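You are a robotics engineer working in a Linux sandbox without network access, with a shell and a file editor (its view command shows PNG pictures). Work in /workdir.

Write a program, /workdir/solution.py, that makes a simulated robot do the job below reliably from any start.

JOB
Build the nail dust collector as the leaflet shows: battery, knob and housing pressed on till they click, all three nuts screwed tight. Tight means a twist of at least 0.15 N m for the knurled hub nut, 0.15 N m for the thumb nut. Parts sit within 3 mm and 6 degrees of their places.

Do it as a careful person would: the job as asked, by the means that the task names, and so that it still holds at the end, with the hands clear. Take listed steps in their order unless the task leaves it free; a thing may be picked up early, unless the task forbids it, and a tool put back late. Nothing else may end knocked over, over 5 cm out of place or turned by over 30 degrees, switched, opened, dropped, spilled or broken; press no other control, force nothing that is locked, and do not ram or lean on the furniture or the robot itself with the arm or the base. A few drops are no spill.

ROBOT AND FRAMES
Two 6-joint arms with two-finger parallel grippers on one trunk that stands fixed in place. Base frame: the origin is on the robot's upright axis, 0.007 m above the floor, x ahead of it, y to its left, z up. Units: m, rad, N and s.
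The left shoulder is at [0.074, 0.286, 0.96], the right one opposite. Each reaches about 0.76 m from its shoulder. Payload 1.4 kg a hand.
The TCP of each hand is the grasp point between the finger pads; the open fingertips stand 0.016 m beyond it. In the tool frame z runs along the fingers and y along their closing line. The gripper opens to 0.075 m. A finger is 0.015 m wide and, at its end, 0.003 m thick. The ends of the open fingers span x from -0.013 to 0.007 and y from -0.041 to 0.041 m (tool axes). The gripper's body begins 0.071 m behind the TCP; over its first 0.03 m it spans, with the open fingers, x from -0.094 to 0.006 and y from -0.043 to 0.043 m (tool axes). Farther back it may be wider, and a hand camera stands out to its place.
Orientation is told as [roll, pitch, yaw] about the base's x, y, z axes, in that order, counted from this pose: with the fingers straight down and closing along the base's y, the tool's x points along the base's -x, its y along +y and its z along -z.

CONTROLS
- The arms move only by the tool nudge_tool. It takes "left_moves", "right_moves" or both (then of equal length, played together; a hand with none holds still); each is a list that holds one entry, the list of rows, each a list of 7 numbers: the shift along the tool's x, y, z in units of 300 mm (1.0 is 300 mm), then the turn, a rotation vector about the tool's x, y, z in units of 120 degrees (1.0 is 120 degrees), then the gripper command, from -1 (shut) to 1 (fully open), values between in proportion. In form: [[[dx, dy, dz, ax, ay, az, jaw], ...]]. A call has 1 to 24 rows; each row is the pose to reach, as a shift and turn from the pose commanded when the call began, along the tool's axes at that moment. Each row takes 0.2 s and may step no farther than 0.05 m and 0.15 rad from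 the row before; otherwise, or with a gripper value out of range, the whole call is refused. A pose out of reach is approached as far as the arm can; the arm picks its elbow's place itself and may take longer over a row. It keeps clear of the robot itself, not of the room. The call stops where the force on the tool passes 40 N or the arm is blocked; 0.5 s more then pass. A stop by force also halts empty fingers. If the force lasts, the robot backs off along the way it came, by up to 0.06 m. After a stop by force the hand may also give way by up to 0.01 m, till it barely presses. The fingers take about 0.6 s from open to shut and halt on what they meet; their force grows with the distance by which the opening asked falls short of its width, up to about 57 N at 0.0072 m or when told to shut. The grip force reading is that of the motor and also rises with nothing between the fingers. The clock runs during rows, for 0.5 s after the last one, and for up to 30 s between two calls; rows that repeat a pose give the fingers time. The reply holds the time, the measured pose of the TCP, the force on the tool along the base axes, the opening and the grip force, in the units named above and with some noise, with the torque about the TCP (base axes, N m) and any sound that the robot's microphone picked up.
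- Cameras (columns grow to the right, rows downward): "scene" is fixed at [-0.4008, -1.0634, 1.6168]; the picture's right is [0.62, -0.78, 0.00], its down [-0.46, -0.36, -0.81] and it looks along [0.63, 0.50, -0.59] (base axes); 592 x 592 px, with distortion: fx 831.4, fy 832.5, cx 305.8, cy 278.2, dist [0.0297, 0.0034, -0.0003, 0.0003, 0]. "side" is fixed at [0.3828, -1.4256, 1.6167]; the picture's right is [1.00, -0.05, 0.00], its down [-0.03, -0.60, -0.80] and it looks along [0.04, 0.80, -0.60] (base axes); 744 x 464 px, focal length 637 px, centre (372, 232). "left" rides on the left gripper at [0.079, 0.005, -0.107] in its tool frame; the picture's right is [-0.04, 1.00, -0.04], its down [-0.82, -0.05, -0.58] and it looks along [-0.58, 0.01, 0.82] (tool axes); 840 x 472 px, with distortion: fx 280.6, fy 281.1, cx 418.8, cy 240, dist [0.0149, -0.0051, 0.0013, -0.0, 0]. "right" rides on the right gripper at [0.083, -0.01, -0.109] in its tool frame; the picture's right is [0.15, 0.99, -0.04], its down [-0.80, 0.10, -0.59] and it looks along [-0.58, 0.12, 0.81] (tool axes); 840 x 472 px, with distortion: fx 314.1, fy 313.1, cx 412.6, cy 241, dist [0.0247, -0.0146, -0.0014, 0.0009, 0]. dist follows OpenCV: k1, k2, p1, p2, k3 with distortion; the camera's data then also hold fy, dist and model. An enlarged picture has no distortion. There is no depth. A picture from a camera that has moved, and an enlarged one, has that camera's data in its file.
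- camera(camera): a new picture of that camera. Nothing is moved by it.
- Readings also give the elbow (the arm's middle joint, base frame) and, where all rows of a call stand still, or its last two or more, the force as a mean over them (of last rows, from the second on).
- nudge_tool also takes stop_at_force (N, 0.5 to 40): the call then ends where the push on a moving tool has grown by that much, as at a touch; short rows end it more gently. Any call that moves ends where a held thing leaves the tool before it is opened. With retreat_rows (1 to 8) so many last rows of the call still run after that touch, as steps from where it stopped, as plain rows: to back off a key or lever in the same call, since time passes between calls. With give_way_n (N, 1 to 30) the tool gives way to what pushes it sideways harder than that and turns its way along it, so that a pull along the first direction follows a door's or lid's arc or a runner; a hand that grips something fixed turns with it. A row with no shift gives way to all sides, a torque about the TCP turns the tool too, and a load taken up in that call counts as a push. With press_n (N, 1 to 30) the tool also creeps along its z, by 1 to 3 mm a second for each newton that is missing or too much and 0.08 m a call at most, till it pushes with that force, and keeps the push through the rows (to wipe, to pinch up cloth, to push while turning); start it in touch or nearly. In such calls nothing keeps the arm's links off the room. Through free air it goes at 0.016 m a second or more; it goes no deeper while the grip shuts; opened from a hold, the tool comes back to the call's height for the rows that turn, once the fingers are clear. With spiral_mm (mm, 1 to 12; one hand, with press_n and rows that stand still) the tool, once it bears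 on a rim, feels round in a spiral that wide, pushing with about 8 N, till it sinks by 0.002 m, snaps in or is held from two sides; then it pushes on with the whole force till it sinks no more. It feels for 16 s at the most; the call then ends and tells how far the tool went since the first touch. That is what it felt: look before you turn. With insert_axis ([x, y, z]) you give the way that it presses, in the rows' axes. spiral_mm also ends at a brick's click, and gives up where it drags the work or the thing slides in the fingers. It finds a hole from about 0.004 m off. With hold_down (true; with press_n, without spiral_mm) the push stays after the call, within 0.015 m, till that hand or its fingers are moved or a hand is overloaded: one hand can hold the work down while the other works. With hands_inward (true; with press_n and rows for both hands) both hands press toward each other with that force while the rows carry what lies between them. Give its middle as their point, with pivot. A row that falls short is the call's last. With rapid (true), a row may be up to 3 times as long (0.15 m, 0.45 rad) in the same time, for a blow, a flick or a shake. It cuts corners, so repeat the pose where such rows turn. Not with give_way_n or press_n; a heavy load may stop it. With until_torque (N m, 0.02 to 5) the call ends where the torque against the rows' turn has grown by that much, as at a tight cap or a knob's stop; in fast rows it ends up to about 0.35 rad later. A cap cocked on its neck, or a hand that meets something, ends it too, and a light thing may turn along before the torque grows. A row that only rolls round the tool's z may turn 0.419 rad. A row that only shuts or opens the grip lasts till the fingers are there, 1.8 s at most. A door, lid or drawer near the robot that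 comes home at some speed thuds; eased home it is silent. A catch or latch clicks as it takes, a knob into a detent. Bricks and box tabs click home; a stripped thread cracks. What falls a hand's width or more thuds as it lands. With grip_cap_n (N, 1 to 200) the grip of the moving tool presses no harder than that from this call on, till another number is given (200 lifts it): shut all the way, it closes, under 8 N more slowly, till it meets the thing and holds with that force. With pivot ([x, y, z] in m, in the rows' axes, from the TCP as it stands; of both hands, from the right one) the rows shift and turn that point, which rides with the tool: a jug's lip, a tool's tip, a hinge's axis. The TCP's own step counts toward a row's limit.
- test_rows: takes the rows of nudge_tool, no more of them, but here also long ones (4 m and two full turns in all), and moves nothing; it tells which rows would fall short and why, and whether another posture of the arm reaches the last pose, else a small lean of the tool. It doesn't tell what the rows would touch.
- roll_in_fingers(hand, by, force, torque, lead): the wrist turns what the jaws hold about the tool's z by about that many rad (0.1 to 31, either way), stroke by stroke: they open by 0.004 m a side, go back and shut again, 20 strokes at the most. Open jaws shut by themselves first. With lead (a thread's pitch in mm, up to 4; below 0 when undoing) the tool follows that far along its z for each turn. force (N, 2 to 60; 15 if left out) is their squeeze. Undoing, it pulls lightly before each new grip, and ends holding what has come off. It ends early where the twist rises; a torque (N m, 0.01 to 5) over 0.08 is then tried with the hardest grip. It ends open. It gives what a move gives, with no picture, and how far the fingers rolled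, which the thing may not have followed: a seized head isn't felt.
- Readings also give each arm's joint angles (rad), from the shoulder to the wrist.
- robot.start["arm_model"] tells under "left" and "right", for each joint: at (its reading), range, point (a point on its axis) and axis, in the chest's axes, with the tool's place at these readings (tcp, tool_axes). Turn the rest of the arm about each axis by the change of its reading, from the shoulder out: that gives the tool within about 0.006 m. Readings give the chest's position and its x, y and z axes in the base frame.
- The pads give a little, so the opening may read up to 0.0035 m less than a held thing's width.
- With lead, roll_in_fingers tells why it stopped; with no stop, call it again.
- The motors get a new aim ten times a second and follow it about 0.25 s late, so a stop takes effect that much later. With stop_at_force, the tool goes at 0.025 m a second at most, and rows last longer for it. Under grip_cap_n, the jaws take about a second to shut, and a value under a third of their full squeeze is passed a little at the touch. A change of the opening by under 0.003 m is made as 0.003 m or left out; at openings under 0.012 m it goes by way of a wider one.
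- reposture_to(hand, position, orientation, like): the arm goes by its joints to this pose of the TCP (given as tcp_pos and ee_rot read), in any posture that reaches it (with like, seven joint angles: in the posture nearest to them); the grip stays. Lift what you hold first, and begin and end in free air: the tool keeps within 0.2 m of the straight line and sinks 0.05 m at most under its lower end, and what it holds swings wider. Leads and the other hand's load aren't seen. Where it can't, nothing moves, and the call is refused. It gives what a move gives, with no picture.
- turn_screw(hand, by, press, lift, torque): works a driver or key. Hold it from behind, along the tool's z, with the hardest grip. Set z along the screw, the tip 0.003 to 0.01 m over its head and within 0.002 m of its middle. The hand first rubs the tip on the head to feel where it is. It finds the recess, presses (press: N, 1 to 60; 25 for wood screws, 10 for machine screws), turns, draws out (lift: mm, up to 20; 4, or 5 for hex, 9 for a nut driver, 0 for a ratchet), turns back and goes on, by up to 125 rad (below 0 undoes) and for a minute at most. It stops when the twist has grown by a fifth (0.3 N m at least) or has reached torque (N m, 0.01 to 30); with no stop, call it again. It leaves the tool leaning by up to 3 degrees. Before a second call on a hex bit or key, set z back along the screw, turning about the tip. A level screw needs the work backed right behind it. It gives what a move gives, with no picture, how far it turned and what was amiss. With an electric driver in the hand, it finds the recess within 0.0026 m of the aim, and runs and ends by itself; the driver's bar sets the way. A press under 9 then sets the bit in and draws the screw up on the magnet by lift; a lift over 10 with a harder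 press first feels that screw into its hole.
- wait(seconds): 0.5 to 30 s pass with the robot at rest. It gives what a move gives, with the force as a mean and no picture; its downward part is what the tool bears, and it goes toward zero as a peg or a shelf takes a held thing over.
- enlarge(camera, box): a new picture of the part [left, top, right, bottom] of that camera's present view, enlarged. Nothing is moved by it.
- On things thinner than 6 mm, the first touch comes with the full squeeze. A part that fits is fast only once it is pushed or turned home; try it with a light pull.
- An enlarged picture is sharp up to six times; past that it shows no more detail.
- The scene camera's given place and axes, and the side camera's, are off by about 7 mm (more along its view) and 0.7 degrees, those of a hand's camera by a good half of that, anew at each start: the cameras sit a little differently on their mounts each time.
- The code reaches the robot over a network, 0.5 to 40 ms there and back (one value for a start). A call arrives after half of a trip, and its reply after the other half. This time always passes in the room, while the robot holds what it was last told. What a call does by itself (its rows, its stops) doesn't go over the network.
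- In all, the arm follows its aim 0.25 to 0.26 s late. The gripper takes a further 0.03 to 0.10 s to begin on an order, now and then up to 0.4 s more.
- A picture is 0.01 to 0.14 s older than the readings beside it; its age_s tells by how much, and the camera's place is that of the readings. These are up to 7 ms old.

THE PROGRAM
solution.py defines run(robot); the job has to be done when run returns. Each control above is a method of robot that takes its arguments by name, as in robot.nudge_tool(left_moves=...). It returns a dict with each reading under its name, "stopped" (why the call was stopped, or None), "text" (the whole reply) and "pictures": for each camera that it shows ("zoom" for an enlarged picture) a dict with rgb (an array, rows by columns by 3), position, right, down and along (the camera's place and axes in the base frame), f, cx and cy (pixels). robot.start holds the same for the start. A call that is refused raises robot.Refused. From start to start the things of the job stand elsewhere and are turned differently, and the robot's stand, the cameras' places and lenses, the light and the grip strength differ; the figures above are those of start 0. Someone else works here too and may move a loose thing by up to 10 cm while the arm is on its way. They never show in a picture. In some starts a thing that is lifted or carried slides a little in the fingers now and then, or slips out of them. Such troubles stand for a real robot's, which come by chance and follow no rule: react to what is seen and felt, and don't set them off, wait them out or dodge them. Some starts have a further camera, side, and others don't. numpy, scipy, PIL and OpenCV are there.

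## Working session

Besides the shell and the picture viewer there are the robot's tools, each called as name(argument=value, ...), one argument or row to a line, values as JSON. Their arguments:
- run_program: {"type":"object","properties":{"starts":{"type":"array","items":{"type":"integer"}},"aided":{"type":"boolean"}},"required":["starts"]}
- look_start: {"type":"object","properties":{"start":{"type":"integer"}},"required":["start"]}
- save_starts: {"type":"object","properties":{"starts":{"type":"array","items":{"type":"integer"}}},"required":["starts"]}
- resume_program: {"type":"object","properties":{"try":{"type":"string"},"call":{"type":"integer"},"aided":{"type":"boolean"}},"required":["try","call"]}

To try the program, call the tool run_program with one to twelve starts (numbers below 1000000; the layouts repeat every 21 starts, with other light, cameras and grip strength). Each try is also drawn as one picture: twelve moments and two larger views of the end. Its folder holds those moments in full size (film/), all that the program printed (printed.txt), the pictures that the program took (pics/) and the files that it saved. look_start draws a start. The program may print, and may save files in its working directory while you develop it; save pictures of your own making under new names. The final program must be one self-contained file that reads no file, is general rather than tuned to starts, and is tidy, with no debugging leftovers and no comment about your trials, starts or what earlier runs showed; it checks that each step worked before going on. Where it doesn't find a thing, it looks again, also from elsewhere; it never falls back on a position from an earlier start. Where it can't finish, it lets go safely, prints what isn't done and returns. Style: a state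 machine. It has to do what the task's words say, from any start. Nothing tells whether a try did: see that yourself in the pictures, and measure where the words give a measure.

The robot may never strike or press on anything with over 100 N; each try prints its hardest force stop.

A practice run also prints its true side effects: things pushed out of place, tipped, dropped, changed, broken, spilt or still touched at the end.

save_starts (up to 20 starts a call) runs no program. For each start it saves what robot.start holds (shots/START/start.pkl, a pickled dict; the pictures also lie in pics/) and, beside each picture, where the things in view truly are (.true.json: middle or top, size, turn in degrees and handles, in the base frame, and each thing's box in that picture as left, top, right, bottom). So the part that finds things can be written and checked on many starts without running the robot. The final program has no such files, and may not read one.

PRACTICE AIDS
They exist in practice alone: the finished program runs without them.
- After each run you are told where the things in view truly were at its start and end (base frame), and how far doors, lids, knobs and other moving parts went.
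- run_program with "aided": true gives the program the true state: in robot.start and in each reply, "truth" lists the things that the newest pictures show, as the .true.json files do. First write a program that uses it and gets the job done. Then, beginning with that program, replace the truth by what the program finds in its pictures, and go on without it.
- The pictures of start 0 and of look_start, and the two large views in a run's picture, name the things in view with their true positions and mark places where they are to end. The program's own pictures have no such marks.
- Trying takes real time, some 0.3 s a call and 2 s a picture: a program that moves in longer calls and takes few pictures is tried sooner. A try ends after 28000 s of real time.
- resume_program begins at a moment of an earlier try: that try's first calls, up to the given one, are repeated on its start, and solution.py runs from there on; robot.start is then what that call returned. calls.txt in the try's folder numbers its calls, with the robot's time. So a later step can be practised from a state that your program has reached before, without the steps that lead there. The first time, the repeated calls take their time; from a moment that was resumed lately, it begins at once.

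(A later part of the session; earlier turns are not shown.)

View /workdir/pics/a.png

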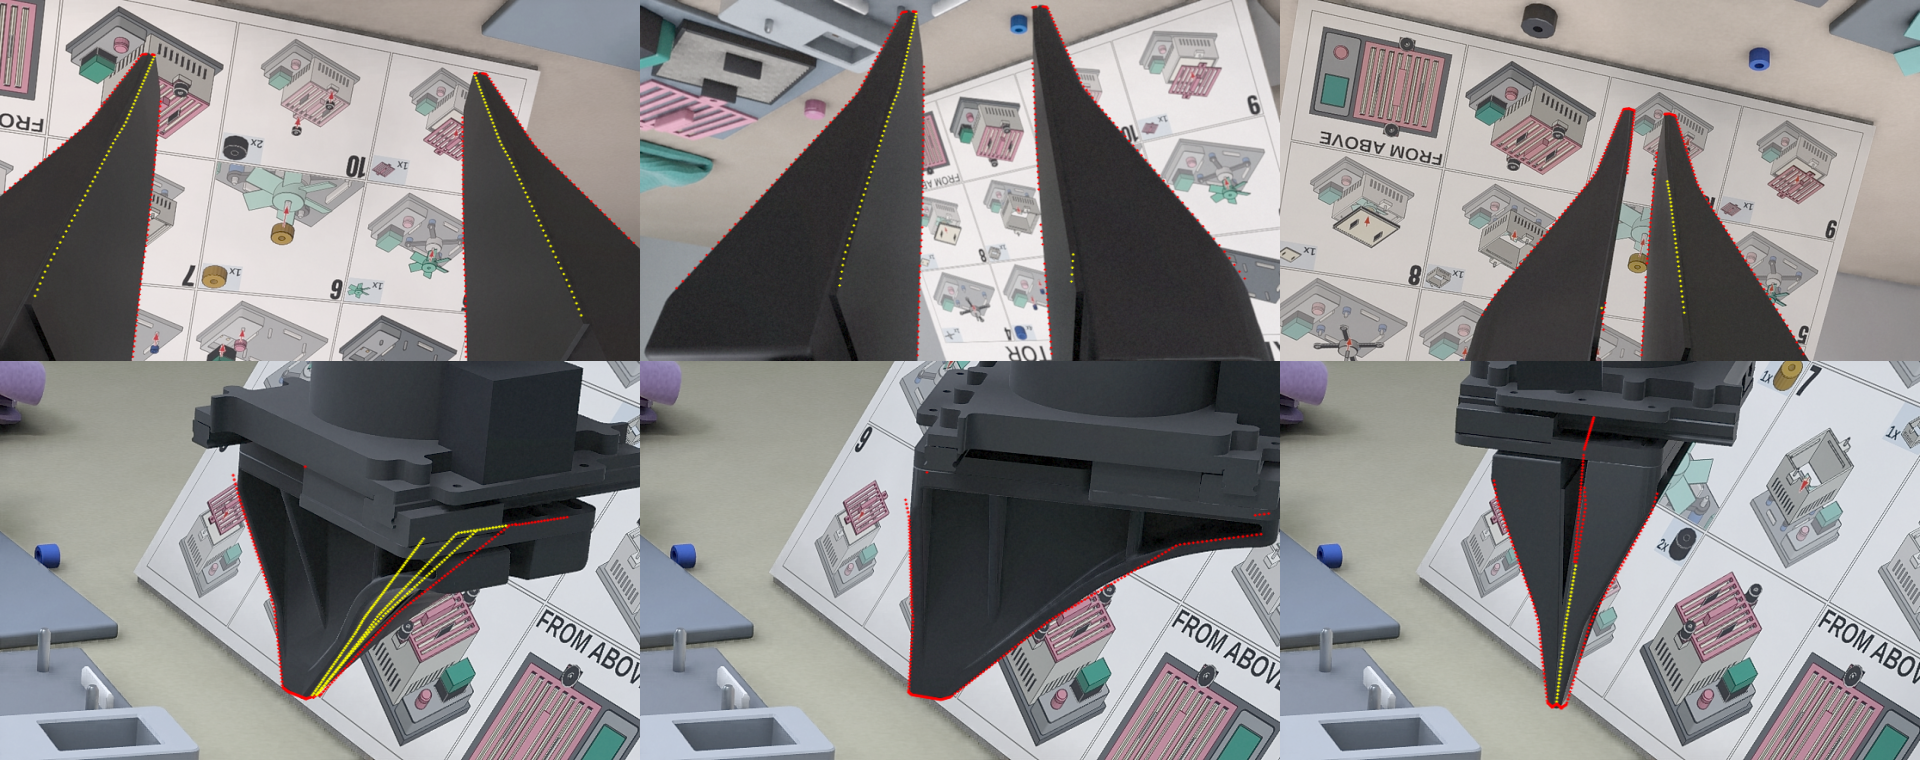

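```bash
cd /workdir && ls -la . src tools exp runs shots | head -150 && cat b
```

```text
.:
total 76
drwxr-xr-x 10 agent agent  4096 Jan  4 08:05 .
drwxr-xr-x 22 root  root   4096 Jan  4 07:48 ..
drwxr-xr-x  2 agent agent  4096 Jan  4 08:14 __pycache__
-rwxr-xr-x  1 agent agent   127 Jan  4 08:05 b
drwxr-xr-x  2 agent agent  4096 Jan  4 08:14 exp
drwxr-xr-x  2 agent agent  4096 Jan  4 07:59 pics
drwxr-xr-x 12 agent agent  4096 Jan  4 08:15 runs
drwxr-xr-x 28 agent agent  4096 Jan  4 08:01 shots
-rw-r--r--  1 agent agent 31748 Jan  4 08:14 solution.py
drwxr-xr-x  2 agent agent  4096 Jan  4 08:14 src
drwxr-xr-x  3 agent agent  4096 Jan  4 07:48 start0
drwxr-xr-x  2 agent agent  4096 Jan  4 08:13 tools

exp:
total 24
drwxr-xr-x  2 agent agent 4096 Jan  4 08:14 .
drwxr-xr-x 10 agent agent 4096 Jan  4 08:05 ..
-rw-r--r--  1 agent agent  715 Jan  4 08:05 dev.py
-rw-r--r--  1 agent agent 2417 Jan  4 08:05 e1.py
-rw-r--r--  1 agent agent 2343 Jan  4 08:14 e2.py
-rw-r--r--  1 agent agent 1430 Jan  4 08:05 simple.py

runs:
total 48
drwxr-xr-x 12 agent agent 4096 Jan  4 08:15 .
drwxr-xr-x 10 agent agent 4096 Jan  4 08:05 ..
drwxr-xr-x  4 agent agent 4096 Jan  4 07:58 003_start0
drwxr-xr-x  4 agent agent 4096 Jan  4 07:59 004_start0
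drwxr-xr-x  4 agent agent 4096 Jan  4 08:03 006_start0
drwxr-xr-x  4 agent agent 4096 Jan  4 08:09 007_start13
drwxr-xr-x  4 agent agent 4096 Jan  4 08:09 007_start3
drwxr-xr-x  4 agent agent 4096 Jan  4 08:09 007_start4
drwxr-xr-x  4 agent agent 4096 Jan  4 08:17 008_start12
drwxr-xr-x  4 agent agent 4096 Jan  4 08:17 008_start16
drwxr-xr-x  4 agent agent 4096 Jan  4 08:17 008_start19
drwxr-xr-x  4 agent agent 4096 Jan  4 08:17 008_start2

shots:
total 112
drwxr-xr-x 28 agent agent 4096 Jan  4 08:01 .
drwxr-xr-x 10 agent agent 4096 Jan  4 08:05 ..
drwxr-xr-x  3 agent agent 4096 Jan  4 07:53 0
drwxr-xr-x  3 agent agent 4096 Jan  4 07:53 1
drwxr-xr-x  3 agent agent 4096 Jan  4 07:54 10
drwxr-xr-x  3 agent agent 4096 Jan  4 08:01 1008
drwxr-xr-x  3 agent agent 4096 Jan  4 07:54 11
drwxr-xr-x  3 agent agent 4096 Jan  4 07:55 12
drwxr-xr-x  3 agent agent 4096 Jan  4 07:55 13
drwxr-xr-x  3 agent agent 4096 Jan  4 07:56 14
drwxr-xr-x  3 agent agent 4096 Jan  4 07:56 15
drwxr-xr-x  3 agent agent 4096 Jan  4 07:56 16
drwxr-xr-x  3 agent agent 4096 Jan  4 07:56 17
drwxr-xr-x  3 agent agent 4096 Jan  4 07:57 18
drwxr-xr-x  3 agent agent 4096 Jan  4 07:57 19
drwxr-xr-x  3 agent agent 4096 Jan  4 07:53 2
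drwxr-xr-x  3 agent agent 4096 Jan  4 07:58 20
drwxr-xr-x  3 agent agent 4096 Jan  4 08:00 21
drwxr-xr-x  3 agent agent 4096 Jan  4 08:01 24
drwxr-xr-x  3 agent agent 4096 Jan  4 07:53 3
drwxr-xr-x  3 agent agent 4096 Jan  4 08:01 31
drwxr-xr-x  3 agent agent 4096 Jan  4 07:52 4
drwxr-xr-x  3 agent agent 4096 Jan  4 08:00 42
drwxr-xr-x  3 agent agent 4096 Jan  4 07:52 5
drwxr-xr-x  3 agent agent 4096 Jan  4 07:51 6
drwxr-xr-x  3 agent agent 4096 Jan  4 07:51 7
drwxr-xr-x  3 agent agent 4096 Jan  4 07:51 8
drwxr-xr-x  3 agent agent 4096 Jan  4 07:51 9

src:
total 40
drwxr-xr-x  2 agent agent  4096 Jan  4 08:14 .
drwxr-xr-x 10 agent agent  4096 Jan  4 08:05 ..
-rw-r--r--  1 agent agent  2307 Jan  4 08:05 00_geometry.py
-rw-r--r--  1 agent agent  1767 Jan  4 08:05 10_arm.py
-rw-r--r--  1 agent agent  7841 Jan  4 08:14 20_shape.py
-rw-r--r--  1 agent agent  3754 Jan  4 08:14 25_parts.py
-rw-r--r--  1 agent agent 11591 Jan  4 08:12 30_vision.py

tools:
total 64
drwxr-xr-x  2 agent agent  4096 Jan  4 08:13 .
drwxr-xr-x 10 agent agent  4096 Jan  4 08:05 ..
-rw-r--r--  1 agent agent  6697 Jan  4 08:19 devmodels.py
-rw-r--r--  1 agent agent 27260 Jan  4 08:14 lib.py
-rw-r--r--  1 agent agent   676 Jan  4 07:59 mont.py
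-rw-r--r--  1 agent agent  2745 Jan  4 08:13 params.json
-rw-r--r--  1 agent agent  1320 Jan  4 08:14 rlog.py
-rw-r--r--  1 agent agent  3115 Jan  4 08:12 shapefit.py
-rw-r--r--  1 agent agent   228 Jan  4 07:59 truth.py
#!/bin/bash
cd /workdir; cat src/*.py "$@" > solution.py; python3 -m py_compile solution.py; cat src/*.py > tools/lib.py; date
```

```bash
cd /workdir && cat src/00_geometry.py src/10_arm.py src/20_shape.py src/25_parts.py
```

```text
"""Builds the nail dust collector with two soft arms and their hand cameras."""
import itertools
import math

import cv2
import numpy as np
from scipy import ndimage

MM = 1e-3
DEG = math.pi / 180
UP = np.array([0.0, 0.0, 1.0])


# ---------------------------------------------------------------- geometry

def rot_x(a):
    c, s = math.cos(a), math.sin(a)
    return np.array([[1, 0, 0], [0, c, -s], [0, s, c]])


def rot_y(a):
    c, s = math.cos(a), math.sin(a)
    return np.array([[c, 0, s], [0, 1, 0], [-s, 0, c]])


def rot_z(a):
    c, s = math.cos(a), math.sin(a)
    return np.array([[c, -s, 0], [s, c, 0], [0, 0, 1]])


def rot_exp(w):
    return cv2.Rodrigues(np.array(w, float))[0]


def rot_log(R):
    w = 0.5 * np.array([R[2, 1] - R[1, 2], R[0, 2] - R[2, 0], R[1, 0] - R[0, 1]])
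    s, c = math.sqrt(w @ w), (R[0, 0] + R[1, 1] + R[2, 2] - 1) / 2
    if s < 1e-4:
        return w if c > 0 else cv2.Rodrigues(np.array(R, float))[0].ravel()
    return w * (math.atan2(s, c) / s)


def pose(p=(0, 0, 0), R=None):
    T = np.eye(4)
    T[:3, 3] = p
    if R is not None:
        T[:3, :3] = R
    return T


def inv(T):
    return pose(-T[:3, :3].T @ T[:3, 3], T[:3, :3].T)


def apply(T, points):
    return np.asarray(points, float) @ T[:3, :3].T + T[:3, 3]


def shifted(T, d):
    return pose(T[:3, 3] + d, T[:3, :3])


def raised(T, dz):
    return shifted(T, UP * dz)


def nudged(T, d):
    """T shifted by d[:3] and turned about its own origin by d[3:], both in the outer frame's axes."""
    return pose(T[:3, 3] + d[:3], rot_exp(d[3:6]) @ T[:3, :3])


def gap(A, B):
    """The d for which nudged(B, d) is A."""
    return np.concatenate([A[:3, 3] - B[:3, 3], rot_log(A[:3, :3] @ B[:3, :3].T)])


def norm(v):
    return math.sqrt(np.dot(v, v))


def unit(v):
    v = np.asarray(v, float)
    return v / np.maximum(np.linalg.norm(v, axis=-1, keepdims=True), 1e-12)


def wrap(a, period=2 * math.pi):
    return (a + period / 2) % period - period / 2


def heading(v):
    return math.atan2(v[1], v[0])


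def lean(T):
    return math.acos(min(1.0, max(-1.0, T[2, 2])))


def hand_axes(yaw, tilt=0.0, roll=0.0):
    """Tool axes: fingers down, then tilted ahead (away from the camera's side) and turned about the vertical."""
    return rot_z(yaw) @ rot_y(math.pi - tilt) @ rot_z(roll)


# ---------------------------------------------------------------- arm kinematics

SHOULDER_OUT, UPPER_ARM, FOREARM, ELBOW_CRANK, WRIST_LINK = 0.02, 0.264, 0.25224, 0.24017, 0.074
WRIST_TO_TCP = np.array([0.044, 0.0, 0.1663])
JOINT_LOW = np.array([-2.58, -1.53, 0.40, -1.53, -1.53, -2.05])
JOINT_HIGH = np.array([2.58, 2.05, 3.05, 1.53, 1.53, 2.05])


def forward(base, q):
    """Tool pose, and a point and the axis of every joint."""
    R1 = rot_z(q[0])
    R2 = R1 @ rot_y(q[1])
    R3 = R1 @ rot_y(q[1] + q[2] - ELBOW_CRANK)
    R4 = R1 @ rot_y(q[1] + q[2] + q[3])
    R6 = R4 @ rot_x(q[4]) @ rot_z(q[5])
    p2 = base + R1[:, 0] * SHOULDER_OUT
    p3 = p2 + R2[:, 2] * UPPER_ARM
    p4 = p3 + R3[:, 2] * FOREARM
    p5 = p4 + R4[:, 2] * WRIST_LINK
    axes = np.array([UP, R1[:, 1], R1[:, 1], R1[:, 1], R4[:, 0], R6[:, 2]])
    return pose(p5 + R6 @ WRIST_TO_TCP, R6), np.array([base, p2, p3, p4, p5, p5]), axes


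def inverse(base, T, margin=0.0):
    """Joint angles for a tool pose, or None where it is out of reach."""
    w = T[:3, 3] - T[:3, :3] @ WRIST_TO_TCP - base
    q1 = heading(w)
    M = rot_z(-q1) @ T[:3, :3]
    pitch = math.atan2(M[0, 2], M[2, 2]) % (2 * math.pi)
    r = math.hypot(w[0], w[1]) - SHOULDER_OUT - WRIST_LINK * math.sin(pitch)
    z = w[2] - WRIST_LINK * math.cos(pitch)
    c = (r * r + z * z - UPPER_ARM ** 2 - FOREARM ** 2) / (2 * UPPER_ARM * FOREARM)
    if abs(c) > 1:
        return None
    bend = math.acos(c)
    q2 = math.atan2(r, z) - math.atan2(FOREARM * math.sin(bend), UPPER_ARM + FOREARM * c)
    q3 = bend + ELBOW_CRANK
    q = np.array([q1, q2, q3, pitch - q2 - q3, -math.asin(M[1, 2]), math.atan2(M[1, 0], M[1, 1])])
    return q if (q > JOINT_LOW + margin).all() and (q < JOINT_HIGH - margin).all() else None


# ---------------------------------------------------------------- shapes made of convex solids

BLACK, SLATE, GREY, WHITE, STEEL, BLUE, PINK, GREEN, BRASS, HOLE, CREASE = range(11)


class Shape:
    """Convex solids with sample points on their edges. It is described in mm and kept in m."""

    def __init__(self, spacing):
        self.spacing = spacing
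        self.solids, self.samples = [], []

    def _edge(self, a, b, n1, n2, radius, material, side=0, owner=None):
        count = max(1, int(norm(b - a) / self.spacing + 0.37))
        owner = len(self.solids) if owner is None else owner
        for t in (np.arange(count) + 0.5) / count:
            self.samples.append([*(a + (b - a) * t), *unit(b - a), *n1, *n2, radius, side, material, owner])

    @staticmethod
    def _faces(low, high):
        """Outward normals of the sides, the bottom and the top between two rings, and a point of each."""
        sides = np.cross(np.roll(low + high, -1, 0) - low - high, np.roll(high - low, -1, 0) + high - low)
        normals = unit(np.vstack([sides] + [np.cross(r[1] - r[0], r[2] - r[1]) for r in (low, high)]))
        points = np.vstack([(np.roll(low + high, -1, 0) + low + high) / 4, low.mean(0), high.mean(0)])
        normals *= np.sign(np.sum(normals * (points - (low + high).mean(0) / 2), 1))[:, None]
        return normals, points

    def _solid(self, low, high, material, grow=0.0):
        normals, points = self._faces(low, high)
        corners = np.vstack([low, high])
        corners = corners + grow * np.sign(corners - corners.mean(0))
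        self.solids.append((normals, np.sum(normals * points, 1) + grow, material, corners))

    def prism(self, low, high, material, radius=0.0, edges="xyz"):
        """Edges: x and y name alternate edges of both rings, t those of the top ring, z those between the rings."""
        low, high = np.array(low, float), np.array(high, float)
        n, _ = self._faces(low, high)
        count = len(low)
        for i in range(count):
            j = (i + 1) % count
            if "xy"[i % 2] in edges:
                self._edge(low[i], low[j], n[i], n[-2], radius, material)
            if "xy"[i % 2] in edges or "t" in edges:
                self._edge(high[i], high[j], n[i], n[-1], radius, material)
            if "z" in edges:
                self._edge(low[j], high[j], n[i], n[j], radius, material)
        self._solid(low, high, material, radius)

    def box(self, x, y, z, material, radius=0.0, edges="xyz", place=np.eye(4)):
        (x0, x1), (y0, y1), (z0, z1) = [(min(s) + radius, max(s) - radius) for s in (x, y, z)]
        rings = [apply(place, [(x0, y0, h), (x1, y0, h), (x1, y1, h), (x0, y1, h)]) for h in (z0, z1)]
        self.prism(*rings, material, radius, edges)

    def _rim(self, centre, radius, flat, outward, material, bevel=0.0, owner=None):
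        count = max(12, int(2 * math.pi * radius / self.spacing + 0.37))
        for a in np.arange(count) * 2 * math.pi / count:
            R = rot_z(a)
            p = np.array(centre, float) + R[:, 0] * (radius - bevel) - UP * flat * bevel
            self._edge(p - R[:, 1] * 0.01, p + R[:, 1] * 0.01, UP * flat, R @ outward, bevel, material, owner=owner)

    def cylinder(self, x, y, z, radius, material, top_radius=None, edges="btz", bevel=0.0):
        """Edges: b names the bottom rim, t the top rim, z the sides."""
        top_radius = top_radius or radius
        outward = unit([z[1] - z[0], 0, radius - top_radius])
        if "b" in edges:
            self._rim((x, y, z[0]), radius, -1, outward, material, bevel)
        if "t" in edges:
            self._rim((x, y, z[1]), top_radius, 1, outward, material, bevel)
        if "z" in edges:
            for side in (-1, 1):
                self._edge(np.array([x, y, z[0] + bevel]), np.array([x, y, z[1] - bevel]), UP, UP, radius, material, side)
        ring = np.array([rot_z(a)[:, 0] for a in np.arange(14) * math.pi / 7])
        self._solid(ring * radius + (x, y, z[0]), ring * top_radius + (x, y, z[1]), material)

    def pin(self, x, y, z):
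        self.cylinder(x, y, (z[0], z[1] - 2), 3, STEEL, edges="z")
        self.cylinder(x, y, (z[1] - 2, z[1]), 3, STEEL, 1.7, edges="t")

    def hole(self, x, y, z, radius, facing=1, material=HOLE):
        self._rim((x, y, z), radius, facing, np.array([1.0, 0, 0]), material, owner=-1)

    def patch(self, x, y, z, material, place=np.eye(4)):
        """A rectangle drawn on a face that looks along z."""
        ring = apply(place, [(x[0], y[0], z), (x[1], y[0], z), (x[1], y[1], z), (x[0], y[1], z)])
        for a, b in zip(ring, np.roll(ring, -1, 0)):
            self._edge(a, b, place[:3, 2], unit((a + b) / 2 - ring.mean(0)), 0.0, material, owner=-1)

    def done(self):
        s = np.array(self.samples).reshape(-1, 16)
        s = s[np.random.default_rng(0).permutation(len(s))]
        self.anchor, self.tangent, self.n1, self.n2 = s[:, 0:3] * MM, s[:, 3:6], s[:, 6:9], s[:, 9:12]
        self.radius, self.side = s[:, 12] * MM, s[:, 13]
        self.material, self.owner = s[:, 14].astype(int), s[:, 15].astype(int)
        self.normals = np.vstack([solid[0] for solid in self.solids])
        self.offsets = np.concatenate([solid[1] for solid in self.solids]) * MM
        self.first = np.cumsum([0] + [len(solid[1]) for solid in self.solids[:-1]])
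        self.materials = np.array([solid[2] for solid in self.solids])
        self.corners = np.vstack([solid[3] for solid in self.solids]) * MM
        self.low, self.high = self.corners.min(0), self.corners.max(0)
        self.middle = (self.low + self.high) / 2
        self.extent = np.linalg.norm(self.corners - self.middle, axis=1).max()
        return self

    def hits(self, eye, points):
        """For each solid and ray from the eye, where the ray enters: 1 is at its point, inf is a miss."""
        along = (self.normals @ (points - eye).T).astype(np.float32)
        along[np.abs(along) < 1e-9] = 1e-9
        t = (self.offsets - self.normals @ eye).astype(np.float32)[:, None] / along
        inward, outward = np.where(along < 0, t, -np.inf), np.where(along > 0, t, np.inf)
        spans = list(zip(self.first, [*self.first[1:], None]))
        enter = np.array([inward[a:b].max(0) for a, b in spans])
        leave = np.array([outward[a:b].min(0) for a, b in spans])
        return np.where((enter < leave) & (enter > 0), enter, np.inf)

    def distance(self, points):
        """How far at least the points are from the shape; below zero inside it."""
        beyond = points @ self.normals.T - self.offsets
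        return np.maximum.reduceat(beyond, self.first, axis=1).min(1)

    def outline(self, eye):
        """Edge points as seen from the eye: places, directions across the edge, materials, and which are in view."""
        ray = eye - self.anchor
        across = np.cross(self.tangent, ray)
        clear = np.linalg.norm(across, axis=1)
        across, ray = unit(across), unit(ray)
        f1, f2 = np.sum(self.n1 * ray, 1), np.sum(self.n2 * ray, 1)
        drawn, smooth = self.owner < 0, self.side != 0
        outward = np.where(drawn[:, None], self.n2, self.n1 + self.n2)
        across *= np.where(smooth, self.side, np.sign(np.sum(across * outward, 1) + 1e-9))[:, None]
        crease = ~drawn & ~smooth & (f1 > 0.15) & (f2 > 0.15) & (self.radius < 1.1 * MM)
        shown = np.where(drawn, f1 > 0.2, np.where(smooth, clear > 2.5 * self.radius, (f1 * f2 < 0) | crease))
        grazing = np.minimum(self.radius / np.maximum(clear, 1e-9), 0.9)[:, None]
        toward = unit(ray - self.tangent * np.sum(ray * self.tangent, 1)[:, None])
        points = self.anchor + self.radius[:, None] * np.where(
            crease[:, None], unit(outward), across * np.sqrt(1 - grazing ** 2) + toward * grazing)
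        return points, across, np.where(crease, CREASE, self.material), shown


# ---------------------------------------------------------------- the kit, in mm at its nominal size

FAN_X, POST, PLATE_TOP, POD_TOP, BAY_FLOOR, STUD_Y = -28, 40, 12, 32, 18, 71
BAY, KNOB_SHAFT = (68, 26), (68, -36)


def span(half, middle=0.0):
    return middle - half, middle + half


def quarter_turns(x=0.0, first=0.0):
    return [pose((x, 0, 0), rot_z(first + k * math.pi / 2)) for k in range(4)]


def chassis_shape():
    s = Shape(2.5)
    s.box(span(100), span(70), (0, PLATE_TOP), SLATE, 3.5)
    s.box((41, 95), span(59), (PLATE_TOP - 0.5, POD_TOP), GREY, 0.4, edges="y")
    s.box((46, 90), span(64), (PLATE_TOP - 0.5, POD_TOP), GREY, 0.4, edges="x")
    for x, y in itertools.product((46, 90), span(59)):
        s.cylinder(x, y, (PLATE_TOP, POD_TOP), 5, GREY, edges="z")
    s.patch(span(17.3, BAY[0]), span(23.3, BAY[1]), POD_TOP, HOLE)
    s.pin(*KNOB_SHAFT, (POD_TOP, 44))
    for place in quarter_turns(FAN_X):
        s.pin(*apply(place, (POST, POST, 0))[:2], (PLATE_TOP, 34))
        s.box(span(1.4, 55.8), span(20), (10, 20), WHITE, 1.3, place=place)
    return s.done()


def housing_shape():
    s = Shape(3)
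    for k, place in enumerate(quarter_turns()):
        s.box((58, 62), span(62), (0, 72), GREY, 0.5, "yz" if k % 2 else "y", place)
        s.box((54, 58), span(40), (59, 62), GREY, 0.0, "", place)
        for i in range(-4, 5):
            s.patch((-29, -7), span(2.45, 11 * i), 62, BLACK, place @ pose(R=rot_y(math.pi / 2)))
    for k in (-1, 1):
        s.box(span(12), (k * 61, k * 80), (62, 72), GREY, 1.0)
        s.pin(0, k * STUD_Y, (72, 90))
    return s.done()


def filter_shape():
    s = Shape(2.5)
    for place in quarter_turns():
        s.box((53.3, 57.3), span(57.3), (0, 10), BLACK, 0.6, "y", place)
    s.box(span(53.3), span(53.3), (0, 8), WHITE, edges="")
    for k in (-1, 1):
        s.box(span(1.4, k * 35), span(16), (0, 26), BLACK, 0.6)
    return s.done()


def grille_shape():
    s = Shape(2.5)
    for k in (-1, 1):
        s.box(span(62), (k * 56, k * 62), (0, 4), PINK, 0.6, "x")
        s.box((k * 53.2, k * 62), span(57), (0, 4), PINK, 0.6, "y")
        s.box(span(12), (k * 59, k * 80), (0, 4), PINK, 1.2)
        s.hole(0, k * STUD_Y, 4, 3.6)
    for i in range(-3, 4):
        s.box(span(3, 14 * i), span(57), (0, 4), PINK, 0.6, "y")
    s.box(span(6), span(30), (4, 18), PINK, 3)
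    return s.done()


def motor_shape():
    s = Shape(1.5)
    for place in quarter_turns(first=math.pi / 4):
        x, y, _ = apply(place, (POST * math.sqrt(2), 0, 0))
        s.box((16, 50.5), span(5), (0, 4), BLACK, 0.6, "x", place)
        s.cylinder(x, y, (0, 4), 8, BLACK, bevel=0.5)
        s.hole(x, y, 4, 3.6, material=CREASE)
    s.cylinder(0, 0, (0, 18), 17, STEEL, edges="tz", bevel=0.6)
    s.pin(0, 0, (18, 47))
    return s.done()


def impeller_shape():
    s = Shape(1.5)
    s.cylinder(0, 0, (0, 18), 16, GREEN, bevel=0.5)
    s.hole(0, 0, 18, 3.35)
    s.hole(0, 0, 0, 3.35, -1)
    for k in range(6):
        s.box((14, 47), span(10), span(1), GREEN, 0.7, place=pose((0, 0, 5.5), rot_z(k * math.pi / 3) @ rot_x(24 * DEG)))
    return s.done()


def battery_shape():
    s = Shape(1.5)
    s.box(span(17), span(23), (0, 30), BLACK, 0.5)
    s.box(span(17), span(23), (29, 44), GREEN, 3.5)
    return s.done()


def knob_shape():
    s = Shape(0.7)
    s.cylinder(0, 0, (0, 14), 11, PINK, edges="bz", bevel=1.0)
    s.cylinder(0, 0, (13, 14), 11, PINK, edges="t")
    s.cylinder(0, 0, (14, 16), 11, PINK, 9, edges="t")
    s.hole(0, 0, 0, 3.35, -1)
    return s.done()


def ring_shape(radius, height, material):
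    s = Shape(0.6)
    s.cylinder(0, 0, (0, height), radius, material, bevel=0.5)
    s.hole(0, 0, height, 3.35)
    s.hole(0, 0, 0, 3.35, -1)
    return s.done()
```

```bash
cd /workdir && cat src/30_vision.py
```

```text
# ---------------------------------------------------------------- pictures and edge fitting

def ramp(x, low, high):
    return np.clip((x - low) / (high - low), 0, 1)


def likeness(rgb, material):
    """How well colours suit a material (0 to 1), and a value that falls where the material ends."""
    r, g, b = np.moveaxis(np.log(rgb + 12), -1, 0)
    light = (r + g + b) / 3
    tint = np.maximum(np.abs(r - g), np.abs(b - g) * 0.8)
    if material == BLUE:
        value = b - (r + g) / 2
        return ramp(value, 0.3, 0.55) * ramp(b - g, 0.15, 0.3), value
    if material == PINK:
        return ramp(r - g, 0.1, 0.22) * ramp(b - g + 0.25 * (r - g), -0.05, 0.05), r - g + 0.5 * (b - g)
    if material == GREEN:
        return ramp(g - r, 0.14, 0.3) * ramp(g - b, -0.14, -0.03), g - r + 0.3 * (g - b)
    if material == BRASS:
        return np.maximum(ramp(r - b, 0.5, 0.8), ramp(light, 5.2, 5.4) * ramp(r - b, 0.05, 0.2)), None
    if material == BLACK:
        return ramp(-light, -4.75, -4.25) * ramp(-tint, -0.4, -0.25), -light
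    if material == SLATE:
        return ramp(-tint, -0.35, -0.2) * ramp(b - r, -0.35, -0.15), b - r - light
    if material == GREY:
        return ramp(-tint, -0.3, -0.17) * ramp(light, 3.9, 4.4) * ramp(b - r, -0.35, -0.2), None
    if material == WHITE:
        return ramp(-tint, -0.3, -0.17) * ramp(light, 4.0, 4.6), light
    return np.ones_like(light), (-light if material == HOLE else None)


def contrast(inside, outside):
    step = inside - outside
    grey = step.mean(-1, keepdims=True)
    return np.sqrt(grey[..., 0] ** 2 + np.sum((step - grey) ** 2, -1))


def edge_response(inside, outside, material):
    """How much two colours look like the inside and the outside of an edge of that material (0 to 1)."""
    strength = (contrast(inside, outside) / (3.0 + 0.02 * (inside + outside).mean(-1))) ** 2
    suits, value = likeness(inside, material)
    response = strength / (strength + 2) * (0.25 + 0.75 * suits)
    if value is not None:
        response *= 0.15 + 0.85 * ramp(value - likeness(outside, material)[1], -0.02, 0.04)
    return response


class View:
    """An undistorted picture."""

    def __init__(self, picture, gain=1.0):
        self.rgb = picture["rgb"].astype(np.float32) * np.float32(gain)
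        self.f = picture["f"]
        self.centre = np.array([picture["cx"], picture["cy"]]) - 0.5
        self.size = np.array(self.rgb.shape[1::-1])
        self.blurred = {}

    def project(self, points):
        return points[..., :2] / np.maximum(points[..., 2:], 1e-3) * self.f + self.centre

    def ray(self, uv):
        return np.append((np.asarray(uv) - self.centre) / self.f, 1.0)

    def contains(self, uv, border=3):
        return np.all((uv > border) & (uv < self.size - 1 - border), -1)

    def colours(self, uv, blur):
        blur = round(blur, 1)
        if blur not in self.blurred:
            self.blurred[blur] = cv2.GaussianBlur(self.rgb, (0, 0), blur)
        return cv2.remap(self.blurred[blur], uv.astype(np.float32), None, cv2.INTER_LINEAR,
                         borderMode=cv2.BORDER_REPLICATE)


class Outline:
    """The edge points of a shape that a view shows. T and the others' poses are in the camera's frame."""

    def __init__(self, view, shape, scale, T, others=(), most=400, clip=True):
        eye = inv(T)[:3, 3] / scale
        points, across, material, shown = shape.outline(eye)
        self.share = 1 / max(shown.sum(), 1)
        seen = apply(T, points * scale)
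        shown &= seen[:, 2] > 0.03
        if clip:
            shown &= view.contains(view.project(seen))
        index = np.flatnonzero(shown)[:3 * most]
        self.share *= shown.sum() / max(len(index), 1)
        points, across, material = points[index], across[index], material[index]
        reach = np.linalg.norm(points - eye, axis=1)
        hidden, behind = np.zeros(len(index), bool), None
        for side in (-0.3 * MM, 0.5 * MM):
            probe = points + across * side
            hits, materials = [shape.hits(eye, probe)], [shape.materials]
            solid = np.flatnonzero(shape.owner[index] >= 0)
            hits[0][shape.owner[index][solid], solid] = np.inf
            probe = apply(T, probe * scale)
            for other, other_scale, other_T in others:
                middle = apply(other_T, other.middle * other_scale)
                if len(index) and np.linalg.norm(np.cross(unit(probe), middle), axis=1).min() < other.extent * other_scale:
                    back = inv(other_T)
                    hits.append(other.hits(back[:3, 3] / other_scale, apply(back, probe) / other_scale))
                    materials.append(other.materials)
            hits = np.vstack(hits)
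            nearest = (hits.min(0) - 1) * reach
            hidden |= nearest < np.where(shape.owner[index] < 0, -3 * MM, -1.2 * MM)
            behind = np.where(np.isfinite(nearest), np.concatenate(materials)[hits.argmin(0)], -1)
        material = np.where(behind == material, CREASE, material)
        self.share *= np.sum(~hidden)
        keep = np.flatnonzero(~hidden)[:most]
        self.index, self.points, self.material = index[keep], points[keep] * scale, material[keep]
        self.weight = np.where(self.material == CREASE, 0.4, np.where(self.material == STEEL, 0.6, 1.0))
        self.uv = view.project(apply(T, self.points))
        along = view.project(apply(T, self.points + shape.tangent[self.index] * 1e-4)) - self.uv
        out = view.project(apply(T, self.points + across[keep] * 1e-4)) - self.uv
        normal = unit(along[:, ::-1] * (1, -1))
        self.normal = normal * np.sign(np.sum(normal * out, 1) + 1e-12)[:, None]


def edge_candidates(view, outline, step, count):
    """Along each point's normal, the four best edges: their distances in pixels and their responses."""
    n = outline.normal
    uv = outline.uv[:, None] + n[:, None] * (np.arange(-count - 2, count + 3) * step)[None, :, None]
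    sideways = (n[:, ::-1] * (1, -1))[:, None] * step * 1.7
    colours = sum(view.colours(uv + sideways * k, 0.8 * step) for k in (-1, 0, 1)) / 3
    slope = contrast(colours[:, :-2], colours[:, 2:])
    before, here, after = slope[:, :-2], slope[:, 1:-1], slope[:, 2:]
    response = np.zeros_like(here)
    for material in np.unique(outline.material):
        rows = outline.material == material
        response[rows] = edge_response(colours[rows, :-4], colours[rows, 4:], material)
    response *= (here >= before) & (here > after)
    place = np.arange(-count, count + 1) + np.clip((after - before) / (4 * here - 2 * (before + after) + 1e-6), -1, 1)
    best = np.argsort(-response, 1)[:, :4]
    return np.take_along_axis(place, best, 1) * step, np.take_along_axis(response, best, 1)


def edge_jacobian(view, outline, T):
    """How the points move along their normals as T is nudged."""
    arm = outline.points @ T[:3, :3].T
    p = arm + T[:3, 3]
    n = outline.normal
    g = np.column_stack([n, -np.sum(n * p[:, :2], 1) / p[:, 2]]) * (view.f / p[:, 2:])
    return np.hstack([g, np.cross(arm, g)]), np.sum((view.project(p) - outline.uv) * n, 1)


class Fit:
    """A shape's pose in the camera's frame, drawn to the picture's edges from a start within reach pixels."""

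    def __init__(self, view, shape, scale, start, expected, covariance, others=(), reach=12.0):
        self.T, self.score, self.share, self.count = start, 0.0, 0.0, 0
        firmness = np.linalg.inv(covariance)
        reaches = [reach / 2.5 ** k for k in range(4) if reach / 2.5 ** k > 5.5] + [5.0, 4.0]
        for reach in reaches:
            outline = Outline(view, shape, scale, self.T, others, 500 if reach < 4.5 else 250)
            if len(outline.uv) < 20:
                return
            step = max(1.0, round(reach / 10))
            places, responses = edge_candidates(view, outline, step, int(reach / step) + 1)
            for sigma in np.geomspace(reach / 2.5, reach / 5, 5):
                J, moved = edge_jacobian(view, outline, self.T)
                misses = places - moved[:, None]
                odds = responses ** 2 * np.exp(-0.5 * (misses / sigma) ** 2)
                total = odds.sum(1)
                miss = np.sum(odds * misses, 1) / (total + 1e-9)
                weight = outline.weight * total / (total + 0.1) / sigma ** 2 * min(1.0, 80 / len(miss))
                self.information, pull = J.T @ (J * weight[:, None]), J.T @ (weight * miss)
                change = np.linalg.solve(self.information + firmness, pull + firmness @ gap(expected, self.T))
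                self.T, self.pull = nudged(self.T, change), pull - self.information @ change
        slack = max(1.2, 0.25 * MM * view.f / norm(self.T[:3, 3]))
        self.matched = np.max(responses * np.exp(-0.5 * (misses / slack) ** 2), 1)
        self.score = float(np.average(self.matched, weights=outline.weight))
        self.outline, self.share, self.count = outline, outline.share, len(miss)


def search(view, shape, scale, poses, radius, others=(), best=3, cells=70):
    """Slides the outline of each pose over the picture by up to radius (m). Gives the best (score, pose, reach)."""
    outlines = [(T, Outline(view, shape, scale, T, others, 110, clip=False)) for T in poses]
    outlines = [(T, o) for T, o in outlines if len(o.uv) > 15]
    if not outlines:
        return []
    middle = apply(poses[0], shape.middle * scale)
    per_metre = view.f / max(middle[2], 0.05)
    step = max(1.0, min(2 * shape.extent / 24, max(2 * shape.extent / cells, 0.8 * MM)) * per_metre)
    span = int(radius * per_metre / step) + 1
    every = np.vstack([o.uv for _, o in outlines]).clip(-0.5 * view.size, 1.5 * view.size)
    origin = every.min(0) - (span + 1) * step
    width, height = ((every.max(0) - origin) / step).astype(int) + span + 3
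    grid = origin + np.stack(np.meshgrid(np.arange(width), np.arange(height)), -1) * step
    inside = view.contains(grid, 0)
    maps = {}

    def response_map(material, direction):
        if (material, direction) not in maps:
            n = rot_z(direction * math.pi / 8)[:2, 0] * step
            a, b, c, d = (view.colours(grid + k, 0.6 * step) for k in (-1.2 * n, 1.2 * n, n[::-1] * (1, -1), n[::-1] * (-1, 1)))
            across, along = contrast(a, b), contrast(c, d)
            response = edge_response(a, b, material) * across ** 2 / (across ** 2 + 5 * along ** 2 + 20)
            maps[material, direction] = np.where(inside, response, np.float32(0.2))
        return maps[material, direction]

    found = []
    for T, outline in outlines:
        cell = np.rint((outline.uv.clip(-0.5 * view.size, 1.5 * view.size) - origin) / step).astype(int) - span
        directions = np.rint(np.arctan2(outline.normal[:, 1], outline.normal[:, 0]) * 8 / math.pi).astype(int) % 16
        total = np.zeros((2 * span + 1, 2 * span + 1), np.float32)
        for (u, v), direction, material, weight in zip(cell.tolist(), directions.tolist(), outline.material.tolist(),
                                                       (outline.weight / outline.weight.sum()).tolist()):
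            total += weight * response_map(material, direction)[v:v + 2 * span + 1, u:u + 2 * span + 1]
        peaks = np.argwhere(total == cv2.dilate(total, np.ones((5, 5), np.uint8)))
        centre = apply(T, shape.middle * scale)
        for v, u in peaks[np.argsort(-total[peaks[:, 0], peaks[:, 1]])[:best]]:
            to = view.ray(view.project(centre) + (np.array([u, v]) - span) * step) * centre[2]
            found.append((float(total[v, u]), shifted(T, to - centre), 3.0 * step + 3))
    return sorted(found, key=lambda item: -item[0])[:best]
```

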